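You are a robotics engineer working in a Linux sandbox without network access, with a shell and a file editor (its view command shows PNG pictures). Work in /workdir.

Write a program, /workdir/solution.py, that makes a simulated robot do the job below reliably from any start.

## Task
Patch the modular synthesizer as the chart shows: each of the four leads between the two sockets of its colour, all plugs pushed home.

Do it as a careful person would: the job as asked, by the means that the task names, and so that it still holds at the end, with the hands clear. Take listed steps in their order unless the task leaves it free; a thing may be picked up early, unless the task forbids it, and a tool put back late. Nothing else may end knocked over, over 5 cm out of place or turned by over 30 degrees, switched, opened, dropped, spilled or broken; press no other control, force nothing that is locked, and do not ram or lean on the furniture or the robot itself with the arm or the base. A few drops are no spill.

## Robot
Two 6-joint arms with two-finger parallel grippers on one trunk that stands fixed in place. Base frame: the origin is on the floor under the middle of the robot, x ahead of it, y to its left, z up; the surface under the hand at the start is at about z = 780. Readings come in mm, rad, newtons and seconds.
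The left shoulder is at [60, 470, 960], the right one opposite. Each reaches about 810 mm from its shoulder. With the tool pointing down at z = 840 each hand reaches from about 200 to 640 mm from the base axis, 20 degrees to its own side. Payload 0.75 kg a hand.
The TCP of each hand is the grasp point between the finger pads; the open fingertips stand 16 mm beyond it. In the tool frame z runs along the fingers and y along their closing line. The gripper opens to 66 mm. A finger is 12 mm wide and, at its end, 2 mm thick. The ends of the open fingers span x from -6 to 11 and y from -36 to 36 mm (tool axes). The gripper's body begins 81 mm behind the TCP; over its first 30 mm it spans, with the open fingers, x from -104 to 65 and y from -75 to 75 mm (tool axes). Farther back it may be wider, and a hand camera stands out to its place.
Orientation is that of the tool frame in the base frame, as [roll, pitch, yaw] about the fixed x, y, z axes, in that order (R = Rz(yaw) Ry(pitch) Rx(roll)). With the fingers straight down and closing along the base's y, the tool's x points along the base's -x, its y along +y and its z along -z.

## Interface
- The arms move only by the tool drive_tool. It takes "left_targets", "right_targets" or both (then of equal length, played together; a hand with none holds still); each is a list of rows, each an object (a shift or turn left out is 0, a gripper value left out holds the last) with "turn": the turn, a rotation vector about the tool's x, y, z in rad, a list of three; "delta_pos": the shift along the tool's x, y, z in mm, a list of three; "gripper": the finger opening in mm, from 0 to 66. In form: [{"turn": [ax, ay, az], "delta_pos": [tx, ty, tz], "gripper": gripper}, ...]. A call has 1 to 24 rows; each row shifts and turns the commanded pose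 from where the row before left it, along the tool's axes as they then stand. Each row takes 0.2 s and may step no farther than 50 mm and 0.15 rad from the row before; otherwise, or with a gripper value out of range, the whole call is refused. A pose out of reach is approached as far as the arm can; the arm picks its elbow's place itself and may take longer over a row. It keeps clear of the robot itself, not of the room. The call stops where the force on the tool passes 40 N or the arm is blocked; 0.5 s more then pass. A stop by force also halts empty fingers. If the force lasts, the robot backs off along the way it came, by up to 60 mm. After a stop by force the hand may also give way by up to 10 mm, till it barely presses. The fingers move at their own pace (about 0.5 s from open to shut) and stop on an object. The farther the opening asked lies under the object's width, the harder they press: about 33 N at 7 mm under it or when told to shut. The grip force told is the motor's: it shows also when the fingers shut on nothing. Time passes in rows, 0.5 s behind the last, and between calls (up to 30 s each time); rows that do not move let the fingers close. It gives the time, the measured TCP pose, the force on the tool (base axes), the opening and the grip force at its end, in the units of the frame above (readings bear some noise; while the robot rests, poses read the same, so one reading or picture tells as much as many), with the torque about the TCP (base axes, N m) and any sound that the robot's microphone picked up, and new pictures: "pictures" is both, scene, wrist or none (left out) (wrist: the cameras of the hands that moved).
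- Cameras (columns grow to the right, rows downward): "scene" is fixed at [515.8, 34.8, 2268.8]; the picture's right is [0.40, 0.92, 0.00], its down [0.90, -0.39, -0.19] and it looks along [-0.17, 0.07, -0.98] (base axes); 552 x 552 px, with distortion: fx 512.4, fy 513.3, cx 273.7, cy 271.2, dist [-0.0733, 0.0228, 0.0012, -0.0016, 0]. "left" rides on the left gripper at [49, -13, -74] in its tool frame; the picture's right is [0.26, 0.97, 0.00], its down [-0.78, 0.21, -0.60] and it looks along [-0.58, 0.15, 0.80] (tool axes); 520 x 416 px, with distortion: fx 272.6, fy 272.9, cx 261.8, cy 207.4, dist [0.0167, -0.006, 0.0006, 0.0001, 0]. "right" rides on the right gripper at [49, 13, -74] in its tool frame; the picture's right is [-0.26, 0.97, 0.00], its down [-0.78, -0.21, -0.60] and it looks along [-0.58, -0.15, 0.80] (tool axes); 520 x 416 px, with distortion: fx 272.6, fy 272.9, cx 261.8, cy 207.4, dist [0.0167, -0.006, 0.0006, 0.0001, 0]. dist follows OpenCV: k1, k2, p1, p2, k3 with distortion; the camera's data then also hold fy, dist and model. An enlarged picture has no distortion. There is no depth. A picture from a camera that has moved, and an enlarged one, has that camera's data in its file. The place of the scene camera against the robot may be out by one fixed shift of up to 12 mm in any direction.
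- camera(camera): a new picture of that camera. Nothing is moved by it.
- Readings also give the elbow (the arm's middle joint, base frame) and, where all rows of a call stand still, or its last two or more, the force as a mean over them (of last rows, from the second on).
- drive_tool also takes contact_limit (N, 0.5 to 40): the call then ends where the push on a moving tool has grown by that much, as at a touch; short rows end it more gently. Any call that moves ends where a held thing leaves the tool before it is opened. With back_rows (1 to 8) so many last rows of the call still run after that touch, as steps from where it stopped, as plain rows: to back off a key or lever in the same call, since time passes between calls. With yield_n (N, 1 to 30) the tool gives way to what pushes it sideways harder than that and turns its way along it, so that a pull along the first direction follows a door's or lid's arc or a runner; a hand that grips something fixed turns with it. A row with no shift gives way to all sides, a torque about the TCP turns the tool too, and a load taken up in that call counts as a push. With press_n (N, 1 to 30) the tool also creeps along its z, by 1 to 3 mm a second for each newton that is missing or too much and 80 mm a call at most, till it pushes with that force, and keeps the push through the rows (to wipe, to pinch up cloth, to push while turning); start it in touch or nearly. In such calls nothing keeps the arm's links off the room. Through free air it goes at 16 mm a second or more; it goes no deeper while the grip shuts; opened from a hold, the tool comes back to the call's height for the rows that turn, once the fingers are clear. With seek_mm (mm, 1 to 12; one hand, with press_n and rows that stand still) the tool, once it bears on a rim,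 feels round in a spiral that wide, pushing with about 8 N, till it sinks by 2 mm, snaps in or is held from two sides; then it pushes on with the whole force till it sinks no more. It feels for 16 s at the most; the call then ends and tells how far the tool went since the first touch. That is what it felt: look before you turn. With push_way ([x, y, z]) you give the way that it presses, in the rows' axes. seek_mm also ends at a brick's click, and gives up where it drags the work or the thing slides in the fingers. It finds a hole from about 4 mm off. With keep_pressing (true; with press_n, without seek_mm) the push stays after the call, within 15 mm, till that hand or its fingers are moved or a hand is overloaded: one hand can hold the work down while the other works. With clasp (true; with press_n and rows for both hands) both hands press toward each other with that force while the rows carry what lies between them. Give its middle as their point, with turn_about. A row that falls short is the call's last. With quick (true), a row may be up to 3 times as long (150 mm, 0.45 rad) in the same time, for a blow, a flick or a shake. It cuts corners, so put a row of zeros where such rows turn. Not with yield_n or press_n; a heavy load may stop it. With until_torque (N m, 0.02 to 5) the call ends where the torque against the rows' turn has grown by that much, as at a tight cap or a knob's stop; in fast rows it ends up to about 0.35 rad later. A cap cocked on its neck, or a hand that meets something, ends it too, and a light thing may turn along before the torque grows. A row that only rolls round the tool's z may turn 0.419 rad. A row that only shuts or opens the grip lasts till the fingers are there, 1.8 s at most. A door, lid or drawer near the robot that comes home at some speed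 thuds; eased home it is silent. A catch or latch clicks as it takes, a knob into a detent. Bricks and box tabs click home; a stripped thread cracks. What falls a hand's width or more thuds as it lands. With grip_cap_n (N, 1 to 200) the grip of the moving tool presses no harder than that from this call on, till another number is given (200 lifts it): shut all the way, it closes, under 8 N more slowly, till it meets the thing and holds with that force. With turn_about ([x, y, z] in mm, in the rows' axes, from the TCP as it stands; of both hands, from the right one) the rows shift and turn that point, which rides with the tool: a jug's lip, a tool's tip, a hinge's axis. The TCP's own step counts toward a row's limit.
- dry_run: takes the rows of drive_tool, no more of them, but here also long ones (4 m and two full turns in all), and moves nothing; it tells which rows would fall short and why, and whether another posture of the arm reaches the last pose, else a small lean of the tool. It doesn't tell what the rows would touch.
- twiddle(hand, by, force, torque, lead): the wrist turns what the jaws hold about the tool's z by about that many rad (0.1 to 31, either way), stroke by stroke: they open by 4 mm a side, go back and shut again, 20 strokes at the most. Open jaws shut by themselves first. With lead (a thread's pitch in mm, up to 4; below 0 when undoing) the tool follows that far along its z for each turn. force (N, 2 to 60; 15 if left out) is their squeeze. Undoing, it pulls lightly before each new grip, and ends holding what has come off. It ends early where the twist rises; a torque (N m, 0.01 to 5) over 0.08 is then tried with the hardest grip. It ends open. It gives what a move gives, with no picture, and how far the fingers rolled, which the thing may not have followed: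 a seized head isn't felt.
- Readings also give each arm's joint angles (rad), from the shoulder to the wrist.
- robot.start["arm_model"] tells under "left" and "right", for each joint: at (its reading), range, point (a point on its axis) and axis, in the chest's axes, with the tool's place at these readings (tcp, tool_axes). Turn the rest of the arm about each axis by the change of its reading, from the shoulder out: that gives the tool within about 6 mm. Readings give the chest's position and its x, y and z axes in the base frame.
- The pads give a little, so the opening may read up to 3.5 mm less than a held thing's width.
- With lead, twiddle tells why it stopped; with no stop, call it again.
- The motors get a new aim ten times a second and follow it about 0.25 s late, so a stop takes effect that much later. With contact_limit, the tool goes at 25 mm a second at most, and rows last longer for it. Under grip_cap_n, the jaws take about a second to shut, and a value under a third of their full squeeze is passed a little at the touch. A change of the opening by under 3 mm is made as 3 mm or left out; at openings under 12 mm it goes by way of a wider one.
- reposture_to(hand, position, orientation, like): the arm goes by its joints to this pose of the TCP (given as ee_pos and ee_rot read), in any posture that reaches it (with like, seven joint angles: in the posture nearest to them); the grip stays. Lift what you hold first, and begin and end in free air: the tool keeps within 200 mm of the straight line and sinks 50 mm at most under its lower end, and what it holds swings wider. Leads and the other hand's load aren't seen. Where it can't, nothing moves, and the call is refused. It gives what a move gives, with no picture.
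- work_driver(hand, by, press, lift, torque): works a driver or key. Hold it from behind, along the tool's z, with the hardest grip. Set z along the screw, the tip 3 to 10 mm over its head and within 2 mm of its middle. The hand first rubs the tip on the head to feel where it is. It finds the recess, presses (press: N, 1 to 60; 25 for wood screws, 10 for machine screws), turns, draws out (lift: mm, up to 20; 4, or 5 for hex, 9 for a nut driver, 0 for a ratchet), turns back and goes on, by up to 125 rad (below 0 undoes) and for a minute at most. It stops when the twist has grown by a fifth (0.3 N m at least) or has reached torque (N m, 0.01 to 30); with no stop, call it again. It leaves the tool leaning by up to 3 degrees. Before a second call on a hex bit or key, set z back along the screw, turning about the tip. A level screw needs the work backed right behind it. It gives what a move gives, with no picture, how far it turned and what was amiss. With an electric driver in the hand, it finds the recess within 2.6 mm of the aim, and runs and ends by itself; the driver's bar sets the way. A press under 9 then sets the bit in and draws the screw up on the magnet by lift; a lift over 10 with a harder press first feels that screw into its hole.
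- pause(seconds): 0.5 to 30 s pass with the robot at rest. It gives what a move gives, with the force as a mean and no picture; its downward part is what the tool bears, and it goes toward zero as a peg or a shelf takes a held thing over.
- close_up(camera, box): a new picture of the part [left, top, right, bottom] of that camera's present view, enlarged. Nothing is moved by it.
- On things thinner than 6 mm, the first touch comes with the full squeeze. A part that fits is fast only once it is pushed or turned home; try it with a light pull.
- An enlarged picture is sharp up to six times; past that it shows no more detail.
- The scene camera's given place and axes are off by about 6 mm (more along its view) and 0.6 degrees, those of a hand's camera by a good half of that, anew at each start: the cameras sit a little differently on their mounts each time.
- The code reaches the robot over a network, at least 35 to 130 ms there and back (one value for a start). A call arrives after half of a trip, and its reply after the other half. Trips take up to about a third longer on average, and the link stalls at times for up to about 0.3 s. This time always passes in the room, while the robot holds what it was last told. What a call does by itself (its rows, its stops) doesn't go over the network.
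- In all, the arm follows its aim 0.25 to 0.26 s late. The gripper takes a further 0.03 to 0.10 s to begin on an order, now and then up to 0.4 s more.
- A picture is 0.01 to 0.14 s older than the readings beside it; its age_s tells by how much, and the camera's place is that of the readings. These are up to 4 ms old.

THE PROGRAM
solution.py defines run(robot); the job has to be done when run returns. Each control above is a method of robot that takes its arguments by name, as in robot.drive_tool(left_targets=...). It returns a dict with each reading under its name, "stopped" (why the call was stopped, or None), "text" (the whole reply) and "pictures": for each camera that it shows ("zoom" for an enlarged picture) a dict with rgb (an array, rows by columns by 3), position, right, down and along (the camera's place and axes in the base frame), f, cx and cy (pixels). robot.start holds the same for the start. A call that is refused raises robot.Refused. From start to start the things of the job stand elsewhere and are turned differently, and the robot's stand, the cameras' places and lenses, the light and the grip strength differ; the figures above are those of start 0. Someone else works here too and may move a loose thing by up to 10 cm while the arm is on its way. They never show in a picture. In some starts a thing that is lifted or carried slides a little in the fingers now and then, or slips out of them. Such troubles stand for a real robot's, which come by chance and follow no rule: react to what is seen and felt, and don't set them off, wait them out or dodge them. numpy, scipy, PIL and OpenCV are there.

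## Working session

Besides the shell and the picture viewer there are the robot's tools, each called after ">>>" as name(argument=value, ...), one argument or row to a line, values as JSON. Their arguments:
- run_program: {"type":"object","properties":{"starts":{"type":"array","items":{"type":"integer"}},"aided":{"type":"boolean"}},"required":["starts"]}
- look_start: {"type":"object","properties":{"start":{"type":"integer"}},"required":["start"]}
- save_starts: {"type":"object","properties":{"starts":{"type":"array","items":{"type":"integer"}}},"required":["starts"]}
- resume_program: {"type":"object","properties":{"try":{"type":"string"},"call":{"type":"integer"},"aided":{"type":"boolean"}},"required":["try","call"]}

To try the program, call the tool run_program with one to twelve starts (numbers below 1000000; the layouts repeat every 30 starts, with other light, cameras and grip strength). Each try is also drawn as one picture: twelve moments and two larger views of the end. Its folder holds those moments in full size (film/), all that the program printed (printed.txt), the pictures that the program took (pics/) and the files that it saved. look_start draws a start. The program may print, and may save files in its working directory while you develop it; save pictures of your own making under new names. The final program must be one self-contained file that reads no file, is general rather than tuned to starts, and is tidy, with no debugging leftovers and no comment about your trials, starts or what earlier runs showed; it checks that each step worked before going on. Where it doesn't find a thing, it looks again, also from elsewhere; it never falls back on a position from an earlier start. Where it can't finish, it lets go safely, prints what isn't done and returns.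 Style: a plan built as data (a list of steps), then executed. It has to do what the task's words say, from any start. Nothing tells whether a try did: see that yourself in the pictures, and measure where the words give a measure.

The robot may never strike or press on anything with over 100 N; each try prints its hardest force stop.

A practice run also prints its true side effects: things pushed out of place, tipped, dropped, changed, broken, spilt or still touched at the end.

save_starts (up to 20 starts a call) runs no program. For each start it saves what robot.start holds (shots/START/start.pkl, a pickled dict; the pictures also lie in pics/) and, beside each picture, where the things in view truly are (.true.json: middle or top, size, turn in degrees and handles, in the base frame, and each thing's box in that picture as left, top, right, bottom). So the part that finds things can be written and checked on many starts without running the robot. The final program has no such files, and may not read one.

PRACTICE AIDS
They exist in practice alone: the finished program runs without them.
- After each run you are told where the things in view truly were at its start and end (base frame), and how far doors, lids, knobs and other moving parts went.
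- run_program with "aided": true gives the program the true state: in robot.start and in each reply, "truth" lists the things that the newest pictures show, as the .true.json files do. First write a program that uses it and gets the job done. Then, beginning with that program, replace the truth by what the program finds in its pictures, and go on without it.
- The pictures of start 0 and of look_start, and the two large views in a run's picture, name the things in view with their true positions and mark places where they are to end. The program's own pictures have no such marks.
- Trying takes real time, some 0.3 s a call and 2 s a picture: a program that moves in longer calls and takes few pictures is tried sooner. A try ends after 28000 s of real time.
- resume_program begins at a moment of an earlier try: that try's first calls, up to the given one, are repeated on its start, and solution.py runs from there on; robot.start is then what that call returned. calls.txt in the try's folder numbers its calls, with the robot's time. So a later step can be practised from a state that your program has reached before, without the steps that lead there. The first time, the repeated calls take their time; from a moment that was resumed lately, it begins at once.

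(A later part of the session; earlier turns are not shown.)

View /workdir/w/a.png

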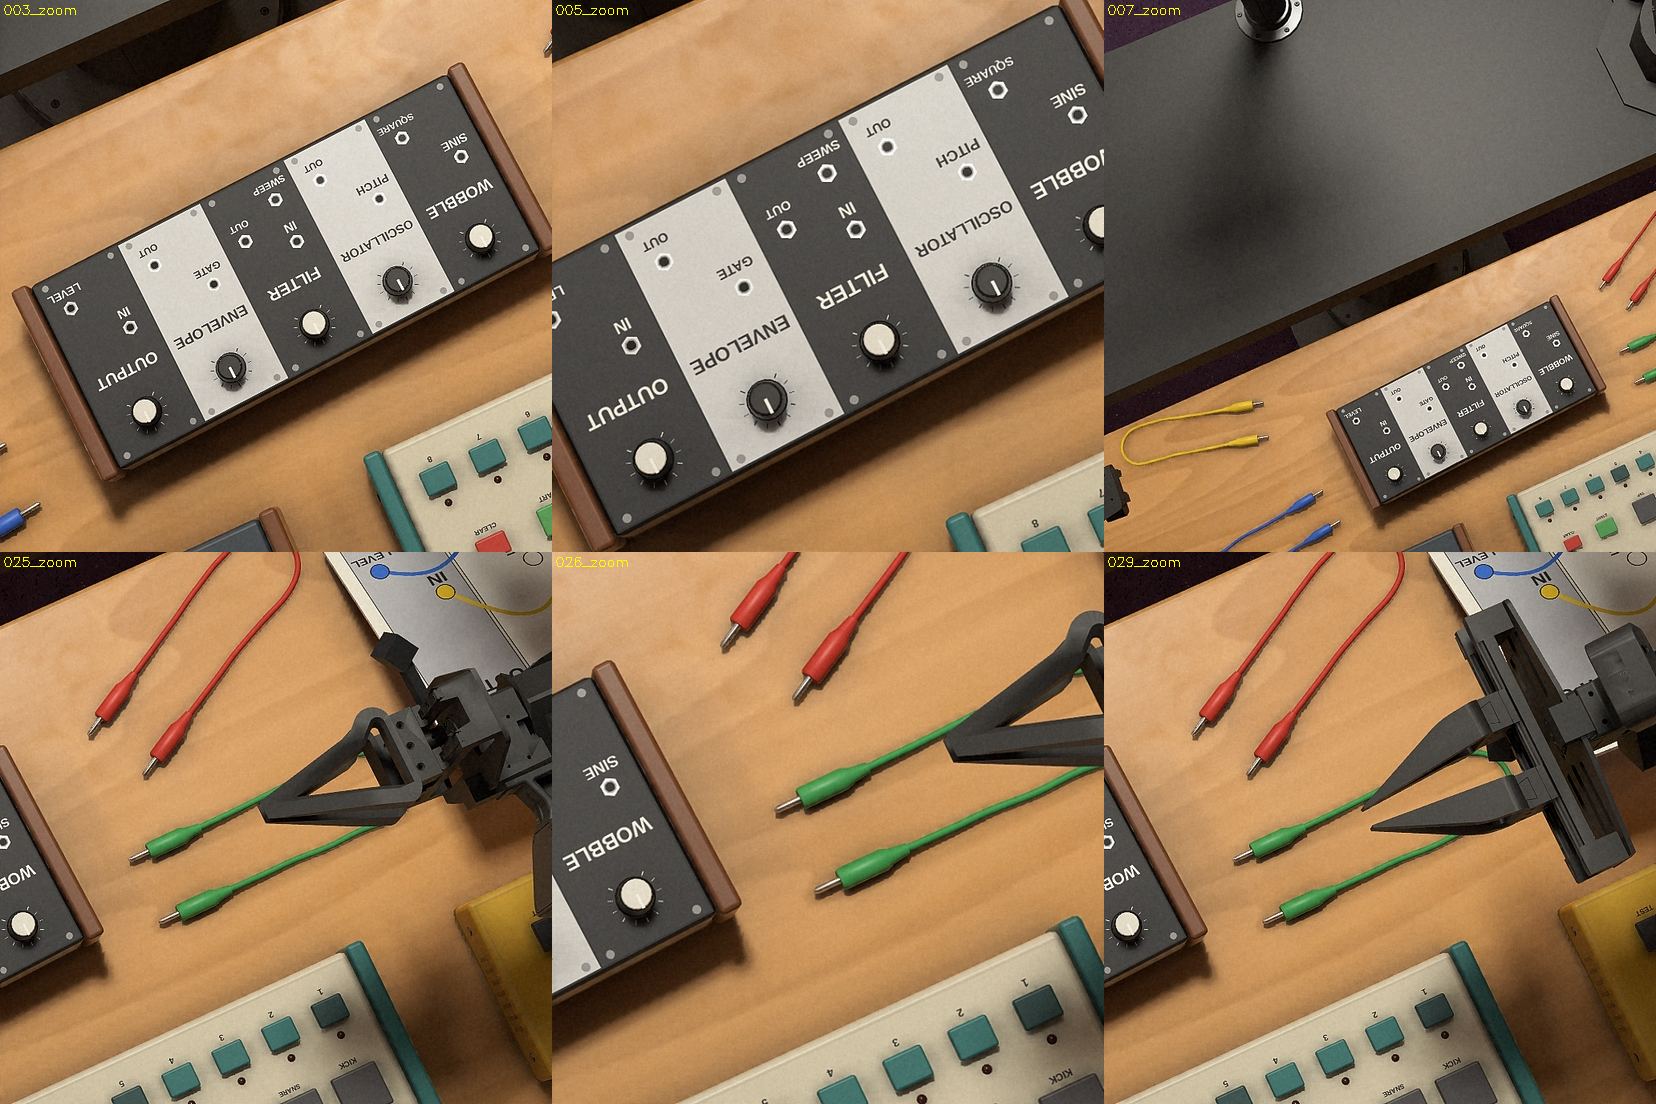

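View /workdir/w/b.png

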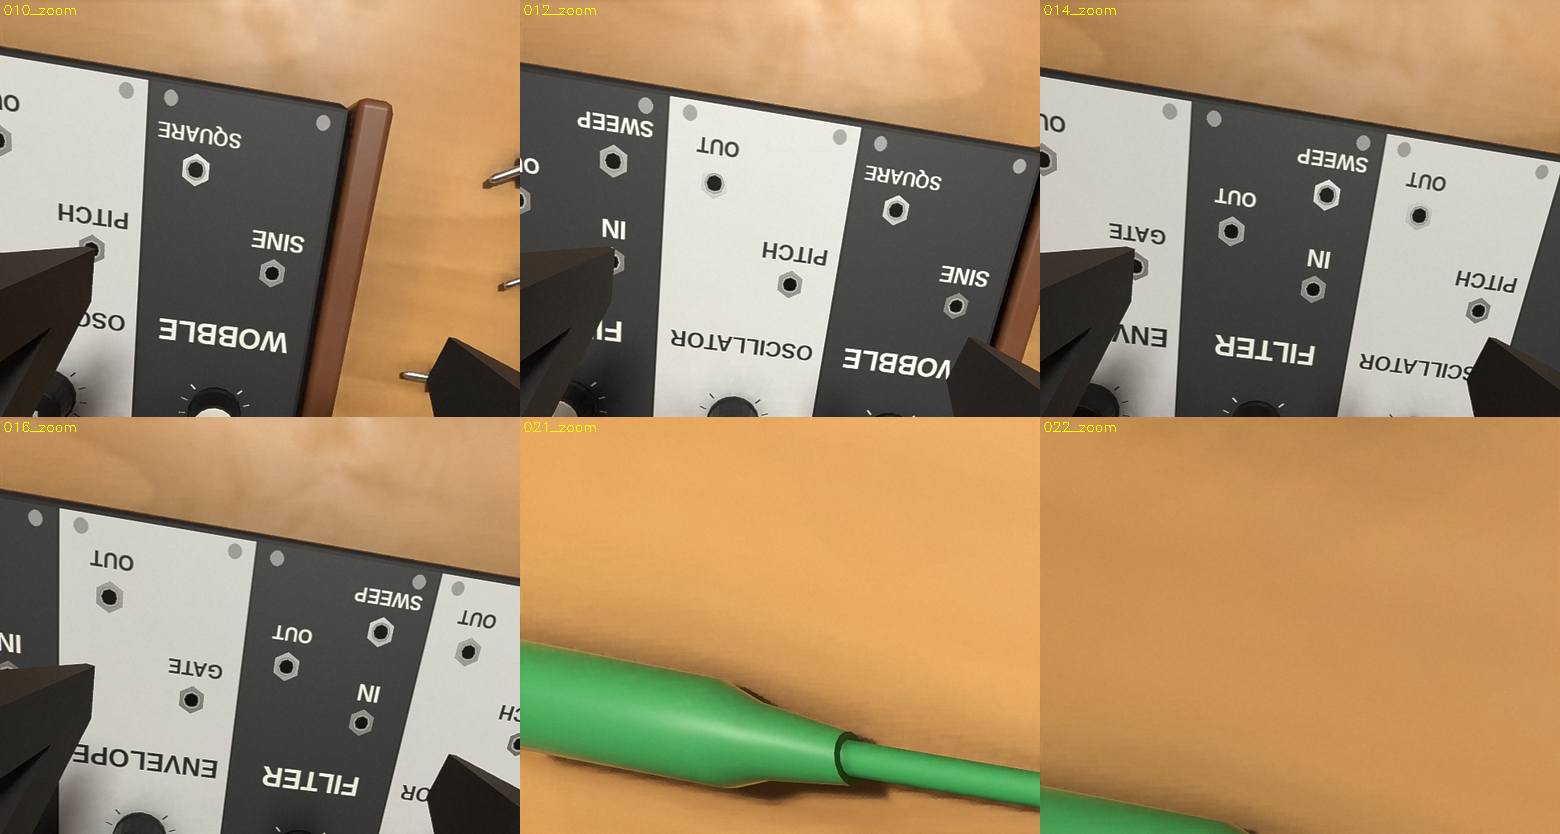

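```bash
cd /workdir; cat > w/dv.py <<'EOF'
import json,cv2,numpy as np,pickle,glob
def load(f):
    f=f[:-4] if f.endswith('.png') else f
    p=json.load(open(f+'.json'))
    for k in ('position','right','down','along','dist'):
        if k in p: p[k]=np.array(p[k],float)
    p['rgb']=np.ascontiguousarray(cv2.imread(f+'.png')[...,::-1])
    return p
def proj(p,P):
    P=np.asarray(P,float);d=P-p['position']
    z=d@p['along'];x=d@p['right']/z;y=d@p['down']/z
    if 'dist' in p:
        k1,k2,p1,p2,k3=p['dist'];r2=x*x+y*y;s=1+k1*r2+k2*r2*r2
        x,y=x*s+2*p1*x*y+p2*(r2+2*x*x),y*s+p1*(r2+2*y*y)+2*p2*x*y
    return np.stack([p['cx']+p['f']*x,p['cy']+p.get('fy',p['f'])*y],-1)
def rect(p,o,eu,ev,us,vs):
    U,V=np.meshgrid(us,vs)
    uv=proj(p,np.array(o)+U[...,None]*np.array(eu)+V[...,None]*np.array(ev)).astype(np.float32)
    return cv2.remap(p['rgb'][...,::-1],uv[...,0],uv[...,1],cv2.INTER_CUBIC)
def grid(im,us,vs,step=10):
    im=im.copy()
    for u in np.arange(np.ceil(us.min()/step)*step,us.max(),step):
        x=int(round(np.interp(u,us,np.arange(len(us))) if us[1]>us[0] else np.interp(-u,-us,np.arange(len(us)))))
        im[:,x]=im[:,x]*0.6+np.array([255,255,0])*0.4
        if u%(2*step)==0: cv2.putText(im,str(int(u)),(x+1,10),0,0.35,(0,255,255),1)
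    for v in np.arange(np.ceil(vs.min()/step)*step,vs.max(),step):
        y=int(round(np.interp(v,vs,np.arange(len(vs))) if vs[1]>vs[0] else np.interp(-v,-vs,np.arange(len(vs)))))
        im[y]=im[y]*0.6+np.array([255,255,0])*0.4
        cv2.putText(im,str(int(v)),(1,y-1),0,0.35,(0,255,255),1)
    return im
EOF
python3 - <<'EOF'
import sys;sys.path.insert(0,'w')
from dv import *
p=load('runs/005_start0/pics/003_zoom.png')
a=np.radians(-87)
eu=[np.cos(a),np.sin(a),0];ev=[-np.sin(a),np.cos(a),0]
us=np.arange(-190,190,0.25);vs=np.arange(90,-90,-0.25)
im=grid(rect(p,[366,28,830],eu,ev,us,vs),us,vs)
# gripper
log=pickle.load(open('runs/005_start0/log.pkl','rb'))
from scipy.spatial.transform import Rotation as Rot
Z=[l for l in log if l[0]=='zoom']
outs=[]
for l,ax in ((Z[12],0),(Z[14],1)):
    p=l[2]['pictures']['zoom'];r=l[3]
    P=np.array(r['left_ee_pos']);R=Rot.from_euler('xyz',r['left_ee_rot']).as_matrix()
    us=np.arange(-150,40,0.25);vs=np.arange(90,-110,-0.25)
    o=rect(p,P,R[:,2],R[:,ax],us,vs)
    o=(255*(o/255.)**0.6).astype(np.uint8)
    outs.append(grid(o,us,vs))
cv2.imwrite('w/a.png',np.vstack([im,np.hstack(outs)]))
EOF
```

```text
(no output)
```

View /workdir/w/a.png

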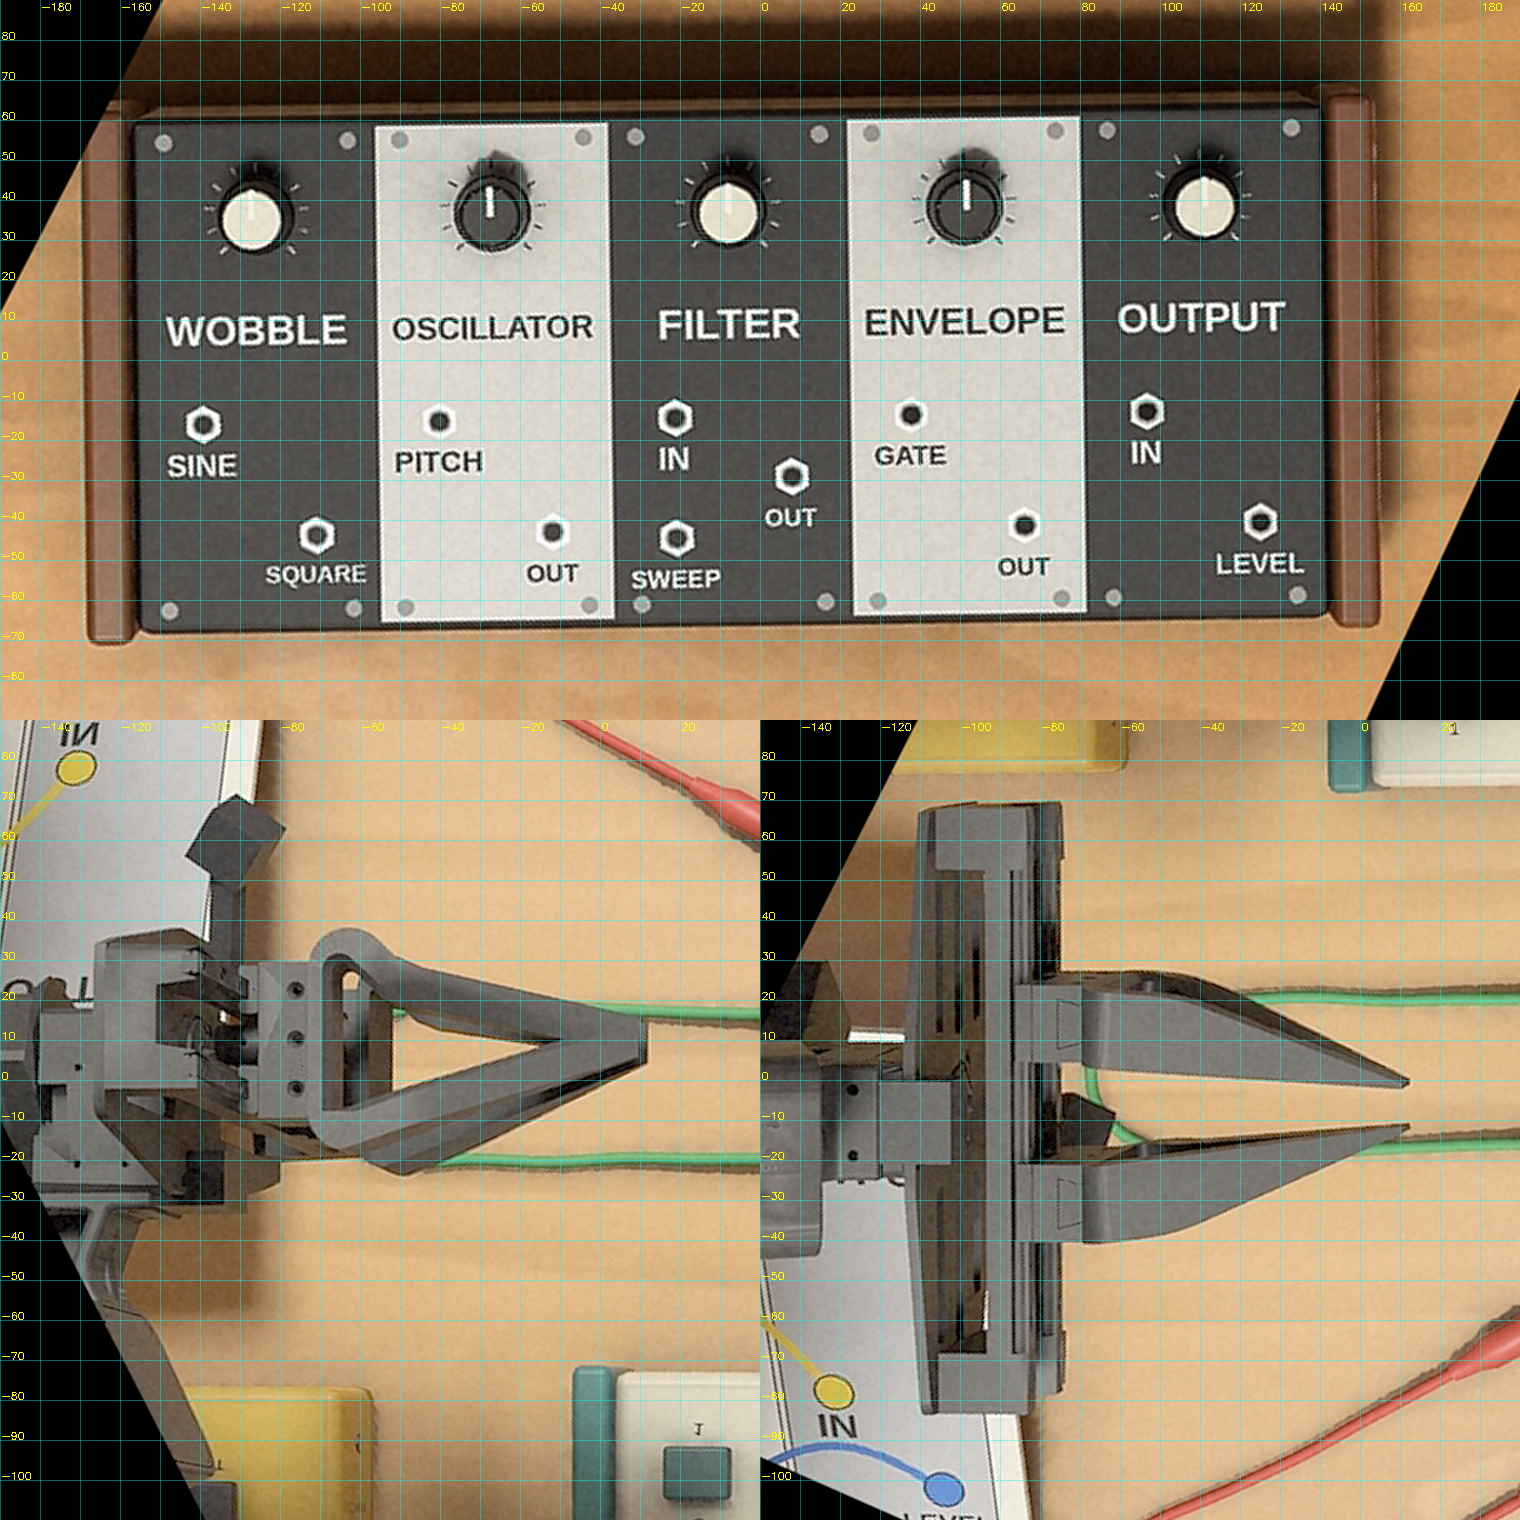

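```bash
cd /workdir; cat > w/ba.py <<'EOF'
import sys;sys.path.insert(0,'w')
from dv import *
from scipy.spatial.transform import Rotation as Rot
from scipy.optimize import least_squares
a=np.radians(-87)
eu=np.array([np.cos(a),np.sin(a),0]);ev=np.array([-np.sin(a),np.cos(a),0]);o=np.array([366,28,830.])
pts={}
for m in range(5):
    c=(m-2)*59
    for su in (-1,1):
        for sv in (-1,1): pts[('s',m,su,sv)]=[c+23*su,58.5*sv,0]
    pts[('j',m,0)]=[c-13.5,-14,1.5]
    pts[('j',m,1)]=[c+15,-42,1.5] if m!=2 else [15.5,-28.5,1.5]
pts[('j',2,2)]=[-13.5,-44,1.5]
keys=list(pts);X0=np.array([pts[k] for k in keys],float)
seeds={'003':{('j',0,0):(461,156),('j',4,1):(71,309),('s',4,1,1):(124,455),('s',0,-1,1):(525,247),('j',2,2):(276,200)},
'005':{('j',0,0):(526,114),('j',4,0):(79,345),('s',4,1,1):(75,518),('s',1,-1,1):(501,296),('j',2,2):(275,173)},
'010':{('j',0,0):(272,273),('j',0,1):(195,169),('s',0,-1,-1):(323,122),('s',0,1,-1):(171,97),('s',1,-1,-1):(126,90)},
'012':{('j',0,0):(436,306),('j',0,1):(375,209),('j',1,0):(269,284),('j',2,2):(93,160),('s',0,-1,-1):(499,166)},
'014':{('j',1,0):(438,310),('j',2,0):(273,289),('j',2,1):(191,231),('s',1,-1,-1):(501,172),('s',3,-1,-1):(130,111)},
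'016':{('j',3,0):(191,283),('j',3,1):(109,180),('j',2,0):(361,305),('s',1,1,-1):(458,171),('s',4,-1,-1):(35,100)}}
obs=[];cams=[]
for n,sd in seeds.items():
    p=load(f'runs/005_start0/pics/{n}_zoom.png');K=np.array([[p['f'],0,p['cx']],[0,p['f'],p['cy']],[0,0,1]])
    R0=np.stack([p['right'],p['down'],p['along']])@np.stack([eu,ev,[0,0,1]],1);t0=np.stack([p['right'],p['down'],p['along']])@(o-p['position'])
    ok,rv,t=cv2.solvePnP(np.array([pts[k] for k in sd],float),np.array(list(sd.values()),float),K,None,cv2.Rodrigues(R0)[0],t0.reshape(3,1).copy(),True)
    g=cv2.cvtColor(p['rgb'],cv2.COLOR_RGB2GRAY).astype(np.float32)
    for i,k in enumerate(keys):
        s=np.arange(-4,4.01,0.1);U,V=np.meshgrid(s,s)
        c=X0[i].copy();good=True
        for it in range(4):
            uv=cv2.projectPoints((c+np.stack([U,V,U*0],-1)).reshape(-1,3),rv,t,K,None)[0].reshape(*U.shape,2).astype(np.float32)
            if uv.min()<0 or uv[...,0].max()>g.shape[1]-1 or uv[...,1].max()>g.shape[0]-1: good=False;break
            w=cv2.remap(g,uv[...,0],uv[...,1],cv2.INTER_LINEAR);r=np.hypot(U,V)
            inn=np.median(w[r<1.2]);out=np.median(w[(r>2.6)&(r<3.2)])
            if abs(inn-out)<25: good=False;break
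            m=((w-out)/(inn-out)>0.5)&(r<3.0)
            c[:2]+=[U[m].mean(),V[m].mean()]
        if not good: continue
        rad=np.sqrt(m.sum()*0.01/np.pi)
        if abs(rad-2)>0.3 or abs(U[m].std()-V[m].std())>0.12: continue
        obs.append((len(cams),i,cv2.projectPoints(c[None],rv,t,K,None)[0].ravel(),rad))
    cams.append((K,np.r_[rv.ravel(),t.ravel()],R0,t0,n))
def model(q):
    X=[]
    for k in keys:
        c=(k[1]-2)*59
        if k[0]=='s': X.append([c+q[0]*k[2],q[1]*k[3],0])
        elif k[1]!=2: X.append([c+q[2+2*k[2]],q[3+2*k[2]],q[12]])
        else: X.append([c+q[6+2*k[2]],q[7+2*k[2]],q[12]])
    return np.array(X)
def res(x):
    X=model(x);r=[]
    for c,i,uv,_ in obs:
        v=x[13+6*c:19+6*c];r.append(cv2.projectPoints(X[i][None],v[:3],v[3:],cams[c][0],None)[0].ravel()-uv)
    return np.concatenate(r)
x0=np.r_[23,58.5,-13.5,-14,15,-42,-13.5,-14,15.5,-28.5,-13.5,-44,1.5,np.concatenate([c[1] for c in cams])]
s=least_squares(res,x0,loss='soft_l1',f_scale=0.3)
print(s.x[:13].round(2),len(obs),np.abs(s.fun).mean(),np.abs(s.fun).max())
print('rad screw',np.median([b[3] for b in obs if keys[b[1]][0]=='s' and b[0]>1]),'hole',np.median([b[3] for b in obs if keys[b[1]][0]=='j' and b[0]>1]))
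for c,cam in enumerate(cams):
    v=s.x[13+6*c:19+6*c];R=cv2.Rodrigues(v[:3])[0]
    print(cam[4],(-R.T@v[3:]+cam[2].T@cam[3]).round(1),np.degrees(Rot.from_matrix(R.T@cam[2]).as_rotvec()).round(2))
outs=[]
for c,(u0,u1) in ((2,(-170,-80)),(4,(-50,40))):
    p=load(f'runs/005_start0/pics/{cams[c][4]}_zoom.png');v=s.x[13+6*c:19+6*c];R=cv2.Rodrigues(v[:3])[0]
    p.update(position=-R.T@v[3:],right=R[0],down=R[1],along=R[2])
    us=np.arange(u0,u1,0.12);vs=np.arange(20,-72,-0.12)
    outs.append(grid(rect(p,[0,0,0],[1,0,0],[0,1,0],us,vs),us,vs,5))
cv2.imwrite('w/a.png',np.hstack(outs))
EOF
python3 w/ba.py
cat > w/kin.py <<'EOF'
import pickle,numpy as np
from scipy.spatial.transform import Rotation as Rot
s=pickle.load(open('shots/0/start.pkl','rb'))
m=s['arm_model']['left']
def fk(q):
    R=np.eye(3);t=np.zeros(3)
    for j in (0,1,3,4,5,6):
        a=np.array(m['axis'][j]);p=np.array(m['point'][j]);Q=Rot.from_rotvec(a/np.linalg.norm(a)*(q[j]-m['at'][j])).as_matrix()
        t=t+R@(p-Q@p);R=R@Q
    return R@m['tcp']+t+s['chest position'],R@np.array(m['tool_axes']).T
for l in pickle.load(open('runs/005_start0/log.pkl','rb')):
    if l[0]=='go' and l[1]=='left':
        r=l[4];p,R=fk(r['left_joint angles'])
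        print((p-r['left_ee_pos']).round(1),np.degrees(Rot.from_matrix(R@Rot.from_euler('xyz',r['left_ee_rot']).as_matrix().T).as_rotvec()).round(2))
print(fk(np.zeros(7)))
EOF
python3 w/kin.py
```

```text
[ 22.98  59.83 -13.97 -13.42  14.04 -41.41 -13.96 -13.43  15.03 -28.41
 -13.96 -43.4    0.53] 54 0.02949620099775319 0.13621001223000917
rad screw 2.1260259578961334 hole 2.198168344843029
003 [  7.8 -12.9   1.2] [ 0.65 -0.07 -0.78]
005 [ 9.7 75.  -5.1] [-2.85 -0.01 -0.79]
010 [ 81.  -17.5 -12. ] [ 4.32 26.44 -5.2 ]
012 [-2.7 -1.   2.2] [ 0.15 -0.   -3.43]
014 [-2.2 -0.6  2.1] [ 0.05  0.12 -3.3 ]
016 [-3.4 -0.5  2.2] [ 0.04  0.   -3.17]
[ 0.2 -0.1  0.3] [-0.04 -0.08  0.1 ]
[-0.3  0.3  0.1] [ 0.08 -0.02  0.04]
[-0.2 -0.5 -0. ] [-0.05 -0.03 -0.14]
[-0.3 -0.6  0.1] [-0.09 -0.02 -0.13]
[-0.6 -0.5 -0.3] [ 0.02  0.05 -0.02]
[-0.4 -0.2 -0.4] [ 0.03 -0.02 -0.09]
[0.  0.2 0.2] [-0.02  0.    0.02]
[-0.4  0.2  0.2] [-0.08  0.05  0.01]
[-0.2  0.1 -0. ] [0.07 0.08 0.02]
[-0.1 -0.1  0.4] [ 0.02 -0.08  0.05]
[ 0.  -0.1  0.5] [ 0.1  -0.06 -0.01]
(array([ 119.54359232,  470.03631516, 1760.0174069 ]), array([[ 9.99993189e-01,  7.75314852e-04, -9.69771793e-04],
       [-7.50156720e-04,  1.00004563e+00, -6.00687363e-05],
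       [ 1.01974908e-03,  2.09627173e-05,  1.00003045e+00]]))
```

View /workdir/w/a.png

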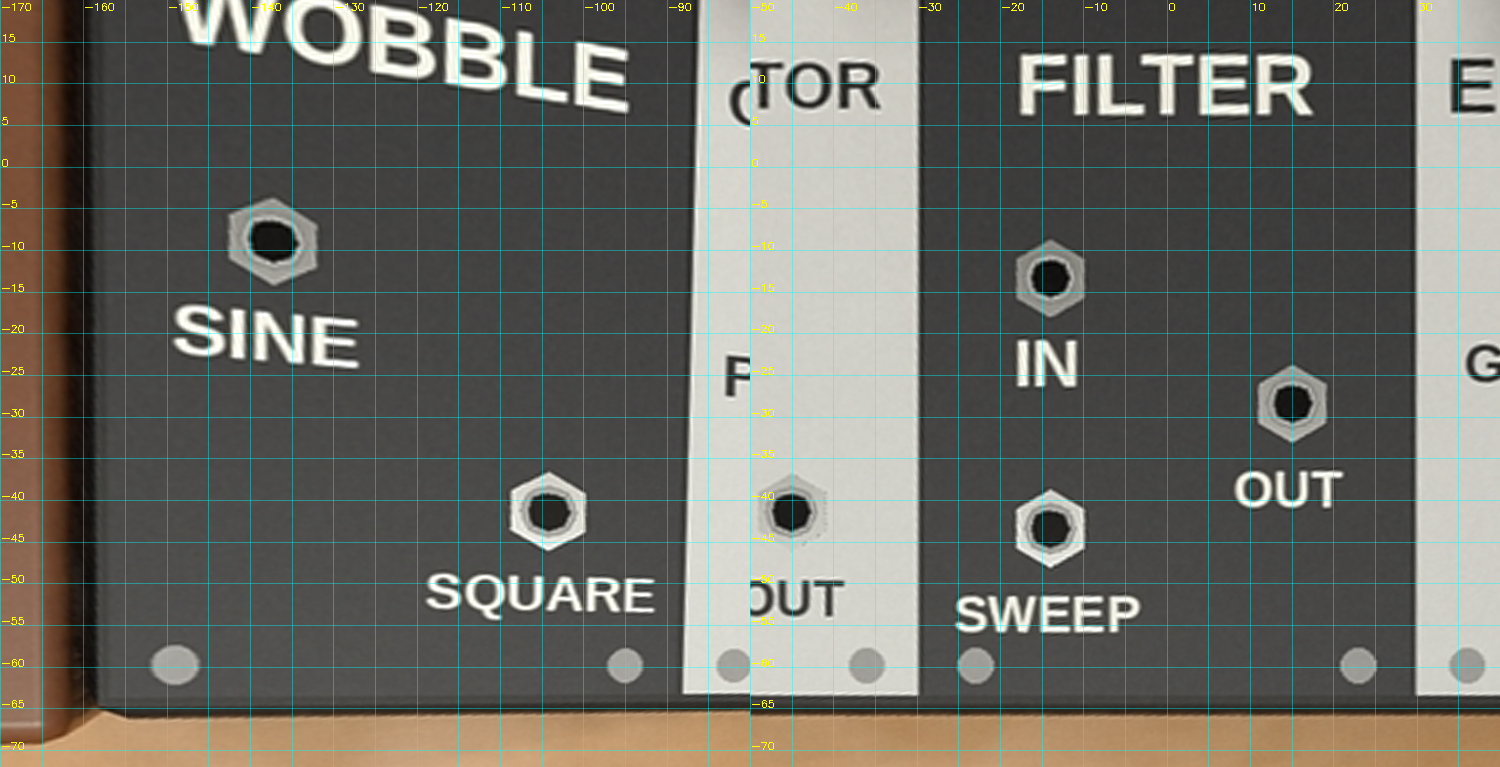

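```bash
cd /workdir; mkdir -p src; cat > src/a_geom.py <<'EOF'
import cv2
import numpy as np
from scipy.optimize import least_squares
from scipy.spatial.transform import Rotation

# All lengths are in mm. Poses are 4 x 4 matrices.
UP = np.array([0.0, 0.0, 1.0])


# ---------------------------------------------------------------- geometry

def unit(v):
    v = np.asarray(v, float)
    return v / np.linalg.norm(v, axis=-1, keepdims=True)


def pose(rotation=None, position=(0, 0, 0)):
    T = np.eye(4)
    if rotation is not None:
        T[:3, :3] = rotation
    T[:3, 3] = position
    return T


def spin(vector):
    return cv2.Rodrigues(np.asarray(vector, float))[0]


def spin_of(rotation):
    return Rotation.from_matrix(rotation).as_rotvec()


def inverse(T):
    return pose(T[:3, :3].T, -T[:3, :3].T @ T[:3, 3])


def place(T, points):
    return np.asarray(points, float) @ T[:3, :3].T + T[:3, 3]


def shifted(T, by):
    return pose(T[:3, :3], T[:3, 3] + by)


def nudged(T, step):
    """T moved by a shift (step[:3]) and a turn about its own origin (step[3:]), in world axes."""
    return pose(spin(step[3:]) @ T[:3, :3], T[:3, 3] + step[:3])


def gap(A, B):
    """The step that takes pose A to pose B."""
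    return np.r_[B[:3, 3] - A[:3, 3], spin_of(B[:3, :3] @ A[:3, :3].T)]


def axes(z, x):
    z = unit(z)
    x = unit(np.asarray(x, float) - z * np.dot(x, z))
    return np.stack([x, np.cross(z, x), z], 1)


def heading(angle):
    return np.array([np.cos(angle), np.sin(angle), 0.0])


def angle_between(a, b):
    return float(np.arccos(np.clip(np.dot(unit(a), unit(b)), -1, 1)))


class View:
    """A picture, its lens and the pose of its camera."""

    def __init__(self, picture):
        self.rgb = np.ascontiguousarray(picture["rgb"])
        self.focal = np.array([picture["f"], picture.get("fy", picture["f"])], float)
        self.centre = np.array([picture["cx"], picture["cy"]], float)
        self.dist = np.array(picture.get("dist", np.zeros(5)), float)
        self.size = np.array(self.rgb.shape[1::-1])
        self.pose = pose(axes(picture["along"], picture["right"]), picture["position"])

    def project(self, points, camera=None):
        q = place(inverse(self.pose if camera is None else camera), points)
        depth = np.maximum(q[..., 2], 1.0)
        x, y = np.clip(q[..., 0] / depth, -3, 3), np.clip(q[..., 1] / depth, -3, 3)
        k1, k2, p1, p2, _ = self.dist
        r2 = np.minimum(x * x + y * y, 2.0)
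        s = 1 + r2 * (k1 + k2 * r2)
        flat = np.stack([x * s + 2 * p1 * x * y + p2 * (r2 + 2 * x * x),
                         y * s + 2 * p2 * x * y + p1 * (r2 + 2 * y * y)], -1)
        return np.where(q[..., 2:] > 1.0, flat * self.focal + self.centre, -1e4)

    def holds(self, pixels, margin=0):
        return np.all((pixels >= margin) & (pixels <= self.size - 1 - margin), -1)

    def sample(self, image, pixels):
        pixels = np.asarray(pixels, np.float32)
        return cv2.remap(image, pixels[..., 0], pixels[..., 1], cv2.INTER_LINEAR, borderMode=cv2.BORDER_REPLICATE)

    def flatten(self, image, frame, us, vs):
        """The image as it lies on the xy plane of a frame, and which part of that is in view."""
        u, v = np.meshgrid(us, vs)
        pixels = self.project(place(frame, np.stack([u, v, 0 * u], -1)))
        return self.sample(image, pixels), self.holds(pixels)

    def grey(self):
        return cv2.cvtColor(self.rgb, cv2.COLOR_RGB2GRAY).astype(np.float32)


class Chain:
    """The kinematics of one arm, from the model that the robot gives."""

    def __init__(self, model, chest):
        self.moving = [j for j, (low, high) in enumerate(model["range"]) if high > low]
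        self.axes = unit(np.array(model["axis"])[self.moving] @ chest[:3, :3].T)
        self.points = place(chest, np.array(model["point"])[self.moving])
        self.rest = np.array(model["at"])[self.moving]
        self.limits = np.array(model["range"])[self.moving]
        x, _, z = model["tool_axes"]
        self.tool = chest @ pose(axes(z, x), model["tcp"])
        self.shoulder = self.points[1]

    def forward(self, q):
        """The tool's pose, the Jacobian and a point on each joint's axis."""
        R, t = np.eye(3), np.zeros(3)
        ways, points = np.empty((6, 3)), np.empty((6, 3))
        for j in range(6):
            ways[j], points[j] = R @ self.axes[j], R @ self.points[j] + t
            R = R @ spin(self.axes[j] * (q[j] - self.rest[j]))
            t = points[j] - R @ self.points[j]
        T = pose(R, t) @ self.tool
        return T, np.vstack([np.cross(ways, T[:3, 3] - points).T, ways.T]), points

    def solve(self, target, q):
        """The joint angles nearest to q that reach the target, or None."""
        q = np.array(q, float)
        weight = np.array([1, 1, 1, 200, 200, 200.0])
        for _ in range(40):
            T, J, _ = self.forward(q)
            miss = gap(T, target) * weight
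            if np.abs(miss).max() < 0.02:
                return q
            J = J * weight[:, None]
            step = np.linalg.solve(J.T @ J + 4 * np.eye(6), J.T @ miss)
            q = np.clip(q + step * min(1, 0.4 / np.abs(step).max()), *self.limits.T)
        return None
EOF
cat > src/b_panel.py <<'EOF'


# ---------------------------------------------------------------- the synthesizer's panel
# Panel axes: x along the row of modules, y toward the knobs, z up; origin in the middle of its face.

MODULE = 59.0
CASE = np.array([162.0, 67.0])
PANEL_HEIGHT = 50.0
SOCKETS = {
    "wobble sine": (-132, -12), "wobble square": (-104, -40),
    "oscillator pitch": (-73, -12), "oscillator out": (-45, -40),
    "filter in": (-14, -12), "filter sweep": (-14, -42), "filter out": (15, -27),
    "envelope gate": (45, -12), "envelope out": (73, -40),
    "output in": (104, -12), "output level": (132, -40),
}
KNOBS = [(MODULE * m, 40.0) for m in range(-2, 3)]
SCREWS = [(MODULE * m + u, v) for m in range(-2, 3) for u in (-23, 23) for v in (-58.5, 58.5)]


class Panel:
    """Where the panel is, what it looks like, and where a camera that sees it must be."""

    SCALE = 3
    PATCH = 16
    US = np.arange(-180, 180.1, 1 / SCALE)
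    VS = np.arange(-95, 95.1, 1 / SCALE)

    def __init__(self):
        self.pose = None
        u, v = np.meshgrid(self.US, self.VS)
        self.face = np.full(u.shape, 70, np.float32)
        self.face[(abs(abs(u) - MODULE) < 29) & (abs(v) < 62)] = 210
        for centres, radius, shade in ((SCREWS, 2.1, 155), (SOCKETS.values(), 4.3, 190),
                                       (SOCKETS.values(), 2.2, 25), (KNOBS, 9.5, 40), (KNOBS[::2], 7.0, 220)):
            for a, b in centres:
                self.face[np.hypot(u - a, v - b) < radius] = shade
        self.face = cv2.GaussianBlur(self.face, (0, 0), 1.0)
        self.marks = np.array(SCREWS + list(SOCKETS.values()), float)

    def socket(self, name):
        return place(self.pose, [*SOCKETS[name], 0.5])

    def search(self, view, height):
        """The best fit of the striped face over the desk in a wide picture: (score, pose)."""
        step = 3.0
        face = cv2.resize(self.face, None, fx=1 / (step * self.SCALE), fy=1 / (step * self.SCALE),
                          interpolation=cv2.INTER_AREA)[11:-11, 11:-11]
        us = vs = np.arange(-600, 600, step)
        grey, best = view.grey(), (-1, None)
        for angle in np.radians(np.arange(-150, -29, 3)):
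            frame = pose(spin(UP * angle), (430, 0, height))
            flat, _ = view.flatten(grey, frame, us, vs)
            _, score, _, (i, j) = cv2.minMaxLoc(cv2.matchTemplate(flat, face, cv2.TM_CCOEFF_NORMED))
            if score > best[0]:
                middle = np.array([us[i], vs[j]]) + step * (np.array(face.shape[::-1]) - 1) / 2
                best = (score, frame @ pose(position=(*middle, 0)))
        return best

    def matches(self, view, grey, reach):
        """Marks of the face, and the places on the panel's plane at which the view shows them."""
        flat, inside = view.flatten(grey, self.pose, self.US, self.VS)
        h, r = self.PATCH, int(reach * self.SCALE)
        found = []
        for mark in self.marks:
            i, j = np.round((mark - (self.US[0], self.VS[0])) * self.SCALE).astype(int)
            if not inside[j - r:j + r + 1, i - r:i + r + 1].any():
                continue
            score = cv2.matchTemplate(flat[j - h - r:j + h + r + 1, i - h - r:i + h + r + 1],
                                      self.face[j - h:j + h + 1, i - h:i + h + 1], cv2.TM_CCOEFF_NORMED)
            _, top, _, (a, b) = cv2.minMaxLoc(score)
            ci, cj = i + a - r, j + b - r
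            if top < 0.6 or not (0 < a < 2 * r and 0 < b < 2 * r) or not inside[cj - h:cj + h + 1, ci - h:ci + h + 1].all():
                continue
            s = score[b - 1:b + 2, a - 1:a + 2].astype(float)
            twist = (s[0, 0] + s[2, 2] - s[0, 2] - s[2, 0]) / 4
            curve = np.array([[s[1, 0] + s[1, 2] - 2 * s[1, 1], twist], [twist, s[0, 1] + s[2, 1] - 2 * s[1, 1]]])
            if np.linalg.eigvalsh(curve).max() > -0.002:
                continue
            fine = -np.linalg.solve(curve, [(s[1, 2] - s[1, 0]) / 2, (s[2, 1] - s[0, 1]) / 2])
            found.append((mark, mark + (np.array([a, b]) - r + np.clip(fine, -1, 1)) / self.SCALE))
        return np.array(found).reshape(-1, 2, 2)

    def locate(self, views, reach=20, doubt=(15, 15, 15, 0.08, 0.08, 0.08)):
        """Corrects the pose of the camera that took these views; returns the number of marks that agree, or 0."""
        guess = views[0].pose
        greys = [view.grey() for view in views]
        step, count = np.zeros(6), 0
        for reach in (reach, min(reach, 5), 2):
            pairs = [self.matches(view, grey, reach) for view, grey in zip(views, greys)]
            owner = np.concatenate([np.full(len(p), k) for k, p in enumerate(pairs)])
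            pairs = np.concatenate(pairs)
            count = 0
            if len(pairs) < 8:
                break
            _, keep = cv2.findHomography(pairs[:, 0], pairs[:, 1], cv2.RANSAC, 0.4 + 0.05 * reach)
            if keep is None or keep.sum() < 8:
                break
            keep = keep.ravel() > 0
            points = place(self.pose, np.pad(pairs[keep], ((0, 0), (0, 0), (0, 1))))
            groups = [(view, points[owner[keep] == k, 0], view.project(points[owner[keep] == k, 1]))
                      for k, view in enumerate(views)]

            def misses(x):
                camera = nudged(guess, x)
                return np.concatenate([(v.project(marks, camera) - seen).ravel() / 0.3 for v, marks, seen in groups]
                                      + [x / doubt])

            fit = least_squares(misses, step, loss="soft_l1", x_scale=doubt)
            step = fit.x
            count = int((np.linalg.norm(fit.fun[:-6].reshape(-1, 2), axis=1) < 3).sum())
            for view in views:
                view.pose = nudged(guess, step)
        if count < 8:
            for view in views:
                view.pose = guess
            return 0
        return count

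    def learn(self, views):
        """Takes the face, lettering included, from located views, and picks marks on it."""
        total, weight = np.zeros_like(self.face), np.zeros_like(self.face)
        for view in views:
            flat, inside = view.flatten(view.grey(), self.pose, self.US, self.VS)
            share = cv2.distanceTransform(inside.astype(np.uint8), cv2.DIST_L2, 3).clip(0, 60)
            total += flat * share
            weight += share
        self.face = np.where(weight > 0, total / np.maximum(weight, 1e-6), self.face).astype(np.float32)
        u, v = np.meshgrid(self.US, self.VS)
        allowed = (abs(u) < 142) & (v > -56) & (v < 18) & (weight > 0)
        for a, b in self.marks:
            allowed &= np.hypot(u - a, v - b) > 7
        corners = cv2.goodFeaturesToTrack(self.face, 120, 0.08, 5 * self.SCALE, mask=allowed.astype(np.uint8),
                                          blockSize=5 * self.SCALE)
        self.marks = np.vstack([self.marks, corners.reshape(-1, 2) / self.SCALE + (self.US[0], self.VS[0])])
EOF
cat > w/t1.py <<'EOF'
import sys,time;sys.path.insert(0,'w')
from dv import load
import pickle,json
exec(open('src/a_geom.py').read()+open('src/b_panel.py').read())
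np.set_printoptions(precision=2,suppress=True)
P=Panel()
for i in (1,3,5,6,8,10,13,14):
    s=pickle.load(open(f'shots/{i}/start.pkl','rb'));t=time.time()
    sc,T=P.search(View(s['pictures']['scene']),830);print(i,round(sc,2),T[:3,3],np.degrees(np.arctan2(T[1,0],T[0,0])).round(),round(time.time()-t,2))
P.pose=pose(spin(UP*np.radians(-87)),(366,28,830))
vs=[View(load(f'runs/005_start0/pics/{n}_zoom.png')) for n in ('004','005','006')]
g=vs[0].pose;print(P.locate(vs,doubt=(15,15,15,.01,.01,.03)),gap(g,vs[0].pose))
P.learn(vs)
for ns in (['008_left','010_zoom'],['008_left'],['011_left'],['012_zoom'],['013_left'],['014_zoom'],['015_left'],['016_zoom'],['000_left'],['000_right']):
    vs=[View(load(f'runs/005_start0/pics/{n}.png')) for n in ns];t=time.time()
    g=vs[0].pose;n=P.locate(vs);d=gap(g,vs[0].pose);print(ns,n,d[:3],np.degrees(d[3:]),round(time.time()-t,2))
im=cv2.cvtColor(P.face.astype(np.uint8),cv2.COLOR_GRAY2BGR)
for m in P.marks: cv2.circle(im,tuple(np.round((m-(P.US[0],P.VS[0]))*3).astype(int).tolist()),2,(0,0,255),-1)
cv2.imwrite('w/a.png',im[::-1])
EOF
python3 w/t1.py
```

```text
1 0.85 [403.57  68.98 830.  ] -93.0 0.75
3 0.9 [ 491.92 -136.93  830.  ] -93.0 0.7
5 0.9 [524.79 -80.67 830.  ] -81.0 0.68
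6 0.9 [475.  -76.5 830. ] -90.0 0.71
8 0.9 [515.24 -93.09 830.  ] -93.0 0.73
10 0.88 [ 410.4  -144.67  830.  ] -93.0 0.72
13 0.93 [ 505.  -130.5  830. ] -90.0 0.68
14 0.91 [377.09  22.3  830.  ] -93.0 0.7
67 [ 5.8  -5.47  0.83 -0.    0.   -0.01]
['008_left', '010_zoom'] 37 [1.16 2.76 2.39] [ 0.27  0.13 -3.56] 0.43
['008_left'] 36 [1.5  2.85 2.36] [ 0.24  0.23 -3.56] 0.24
['011_left'] 50 [0.77 2.78 2.2 ] [ 0.06 -0.   -3.43] 0.25
['012_zoom'] 36 [0.8  2.7  2.19] [-0.   -0.   -3.44] 0.23
['013_left'] 58 [0.73 2.83 2.24] [ 0.1  -0.02 -3.28] 0.27
['014_zoom'] 32 [0.89 2.69 2.29] [-0.01  0.01 -3.29] 0.23
['015_left'] 66 [0.83 3.57 2.24] [ 0.02 -0.06 -3.15] 0.27
['016_zoom'] 35 [0.5  3.59 2.2 ] [-0.03 -0.13 -3.17] 0.23
['000_left'] 63 [1.53 3.03 2.84] [ 0.88  0.07 -3.1 ] 0.26
['000_right'] 44 [ 1.61 -3.15 -5.41] [ 1.39  1.14 -3.09] 0.29
```

View /workdir/w/a.png

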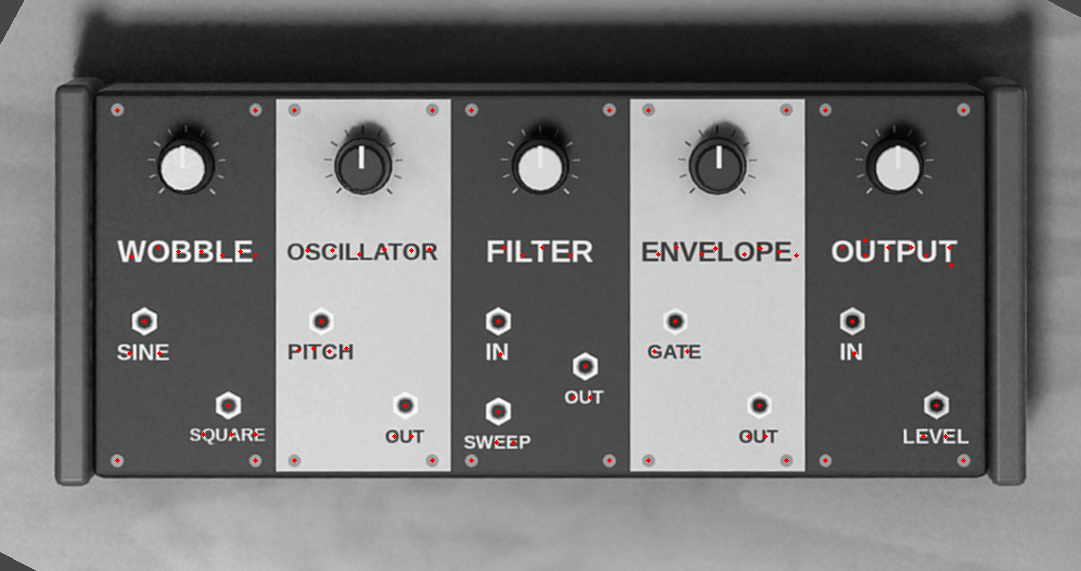

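```bash
cd /workdir; cat > w/dev1.py <<'EOF'

import pickle
np.set_printoptions(precision=2,suppress=True,linewidth=200)
class H:
    def __init__(s,robot,side):
        s.robot=robot;s.side=side;st=robot.start
        s.chain=Chain(st['arm_model'][side],pose(None,st['chest position'])) if 'arm_model' in st else pickle.load(open('/workdir/w/chain_%s.pkl'%side,'rb'))
        s.take(st);s.command=s.read.copy();s.qc=s.q.copy()
    def take(s,r):
        s.r=r;s.read=pose(Rotation.from_euler('xyz',r[s.side+'_ee_rot']).as_matrix(),r[s.side+'_ee_pos'])
        s.q=np.array(r[s.side+'_joint angles'])[s.chain.moving];s.force=np.array(r[s.side+'_force'])
    def drive(s,poses,grip=None,**k):
        rows=[]
        for T in poses:
            D=inverse(s.command)@T
            rows.append({'delta_pos':D[:3,3].tolist(),'turn':spin_of(D[:3,:3]).tolist()})
            if grip is not None: rows[-1]['gripper']=grip
            s.command=T
        while len(rows)>24:
            s.robot.drive_tool(**{s.side+'_targets':rows[:24]});rows=rows[24:]
        r=s.robot.drive_tool(**{s.side+'_targets':rows},**k);s.take(r)
        q=s.chain.solve(s.command,s.q)
        if q is not None: s.qc=q
        return r
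    def ik(s,T):
        best=None
        d=T[:3,3]-s.chain.shoulder;w=np.arctan2(d[1],d[0])*(-1 if s.side=='left' else 1)
        for roll in (0,-2,2):
            q=s.chain.solve(T,[w,0.3,1.5,0,1.3,roll])
            if q is not None and q[4]>0.2 and abs(q[3])<2.4 and q[2]>0.4: return q
    def go(s,T,step=40,ang=0.12,**k):
        q1=s.ik(T)
        if q1 is None: print('no ik');return None
        q0=s.qc;A=s.command
        n=int(max(1,np.ceil(np.linalg.norm(T[:3,3]-A[:3,3])/step)))
        while True:
            ps=[pose(s.chain.forward(q0+(q1-q0)*i/n)[0][:3,:3],A[:3,3]+(T[:3,3]-A[:3,3])*i/n) for i in range(1,n)]+[T]
            if max(np.linalg.norm(gap(a,b)[3:]) for a,b in zip([A]+ps,ps))<ang: break
            n+=1
        return s.drive(ps,**k)
    def line(s,T,n,**k):
        d=gap(s.command,T);A=s.command
        return s.drive([nudged(A,d*i/n) for i in range(1,n+1)],**k)
def zoom(robot,cam,wide,P,half):
    c=wide.project(P);h=half*wide.size/wide.size[0]
    c=np.clip(c,h,wide.size-h)
    return View(robot.close_up(camera=cam,box=[int(v) for v in (*(c-h),*(c+h))])['pictures']['zoom'])
DOWN=axes([0,0,-1],[-1,0,0])
def setup(robot):
    L,R=H(robot,'left'),H(robot,'right')
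    L.go(pose(DOWN,[280,420,1080]));R.go(pose(DOWN,[280,-520,1080]))
    P=Panel();w=View(robot.camera(camera='scene')['pictures']['scene'])
    sc,P.pose=P.search(w,830)
    vs=[zoom(robot,'scene',w,place(P.pose,[u,0,0]),w.size[0]/12) for u in (-75,75)]
    g=vs[0].pose;n=P.locate(vs,doubt=(15,15,15,.002,.002,.05))
    P.learn(vs)
    fix=g@inverse(vs[0].pose);T=fix@P.pose
    P.pose=pose(spin(UP*np.arctan2(T[1,0],T[0,0])),[T[0,3],T[1,3],830]);print(sc,n,T[:3,3])
    return L,R,P
def lean(az,tilt,sign):
    # tool z leans toward az by tilt; sign +1: camera on the upper side (pick), -1: on the lower side (insert)
    z=heading(az)*np.sin(tilt)-UP*np.cos(tilt)
    return axes(z,sign*(heading(az)*np.cos(tilt)+UP*np.sin(tilt)))
EOF
cat src/a_geom.py src/b_panel.py w/dev1.py > solution.py; cat >> solution.py <<'EOF'
def run(robot):
    L,R,P=setup(robot);data=[]
    yaw=np.arctan2(P.pose[1,1],P.pose[0,1]);rad=np.radians
    for h,sg in ((L,1),(R,-1)):
        items=[]
        for u,z,az,tilt,sign in [(-120,130,0,0,-1),(-200,110,-90,38,1),(-190,90,-130,38,1),(-190,90,-60,38,1),(-120,130,0,0,-1),(-132,80,0,52,-1),(-132,45,0,52,-1),(-132,30,-5,52,-1),(-45,45,-15,52,-1),(-45,30,-15,52,-1),(-14,45,-30,52,-1),(-14,45,10,52,-1),(-60,140,0,0,-1)]:
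            T=pose(lean(yaw+rad(az)*sg,rad(tilt),sign),place(P.pose,[u*sg,-30,z]))
            r=h.go(T,pictures='wrist',grip=20)
            if r is None: continue
            v=View(r['pictures'][h.side]);g=v.pose
            if data and data[-1]['side']==h.side and data[-1]['n']:
                v.pose=nudged(g,gap(data[-1]['given'],data[-1]['true']))
            n=P.locate([v]);d=gap(g,v.pose)
            print(h.side[0],u,z,az,'n',n,d[:3],np.degrees(d[3:]),'q',h.q,'lag',(1000*(h.q-h.qc)).round(),r['stopped'])
            data.append(dict(side=h.side,q=h.q,qc=h.qc,read=h.read,given=g,true=v.pose,n=n,F=h.force,tq=r[h.side+'_torque']))
        h.go(pose(DOWN,[280,470*sg-50,1080]))
    pickle.dump((data,P.pose,robot.start['arm_model']),open('data.pkl','wb'))
EOF
```

```text
(no output)
```

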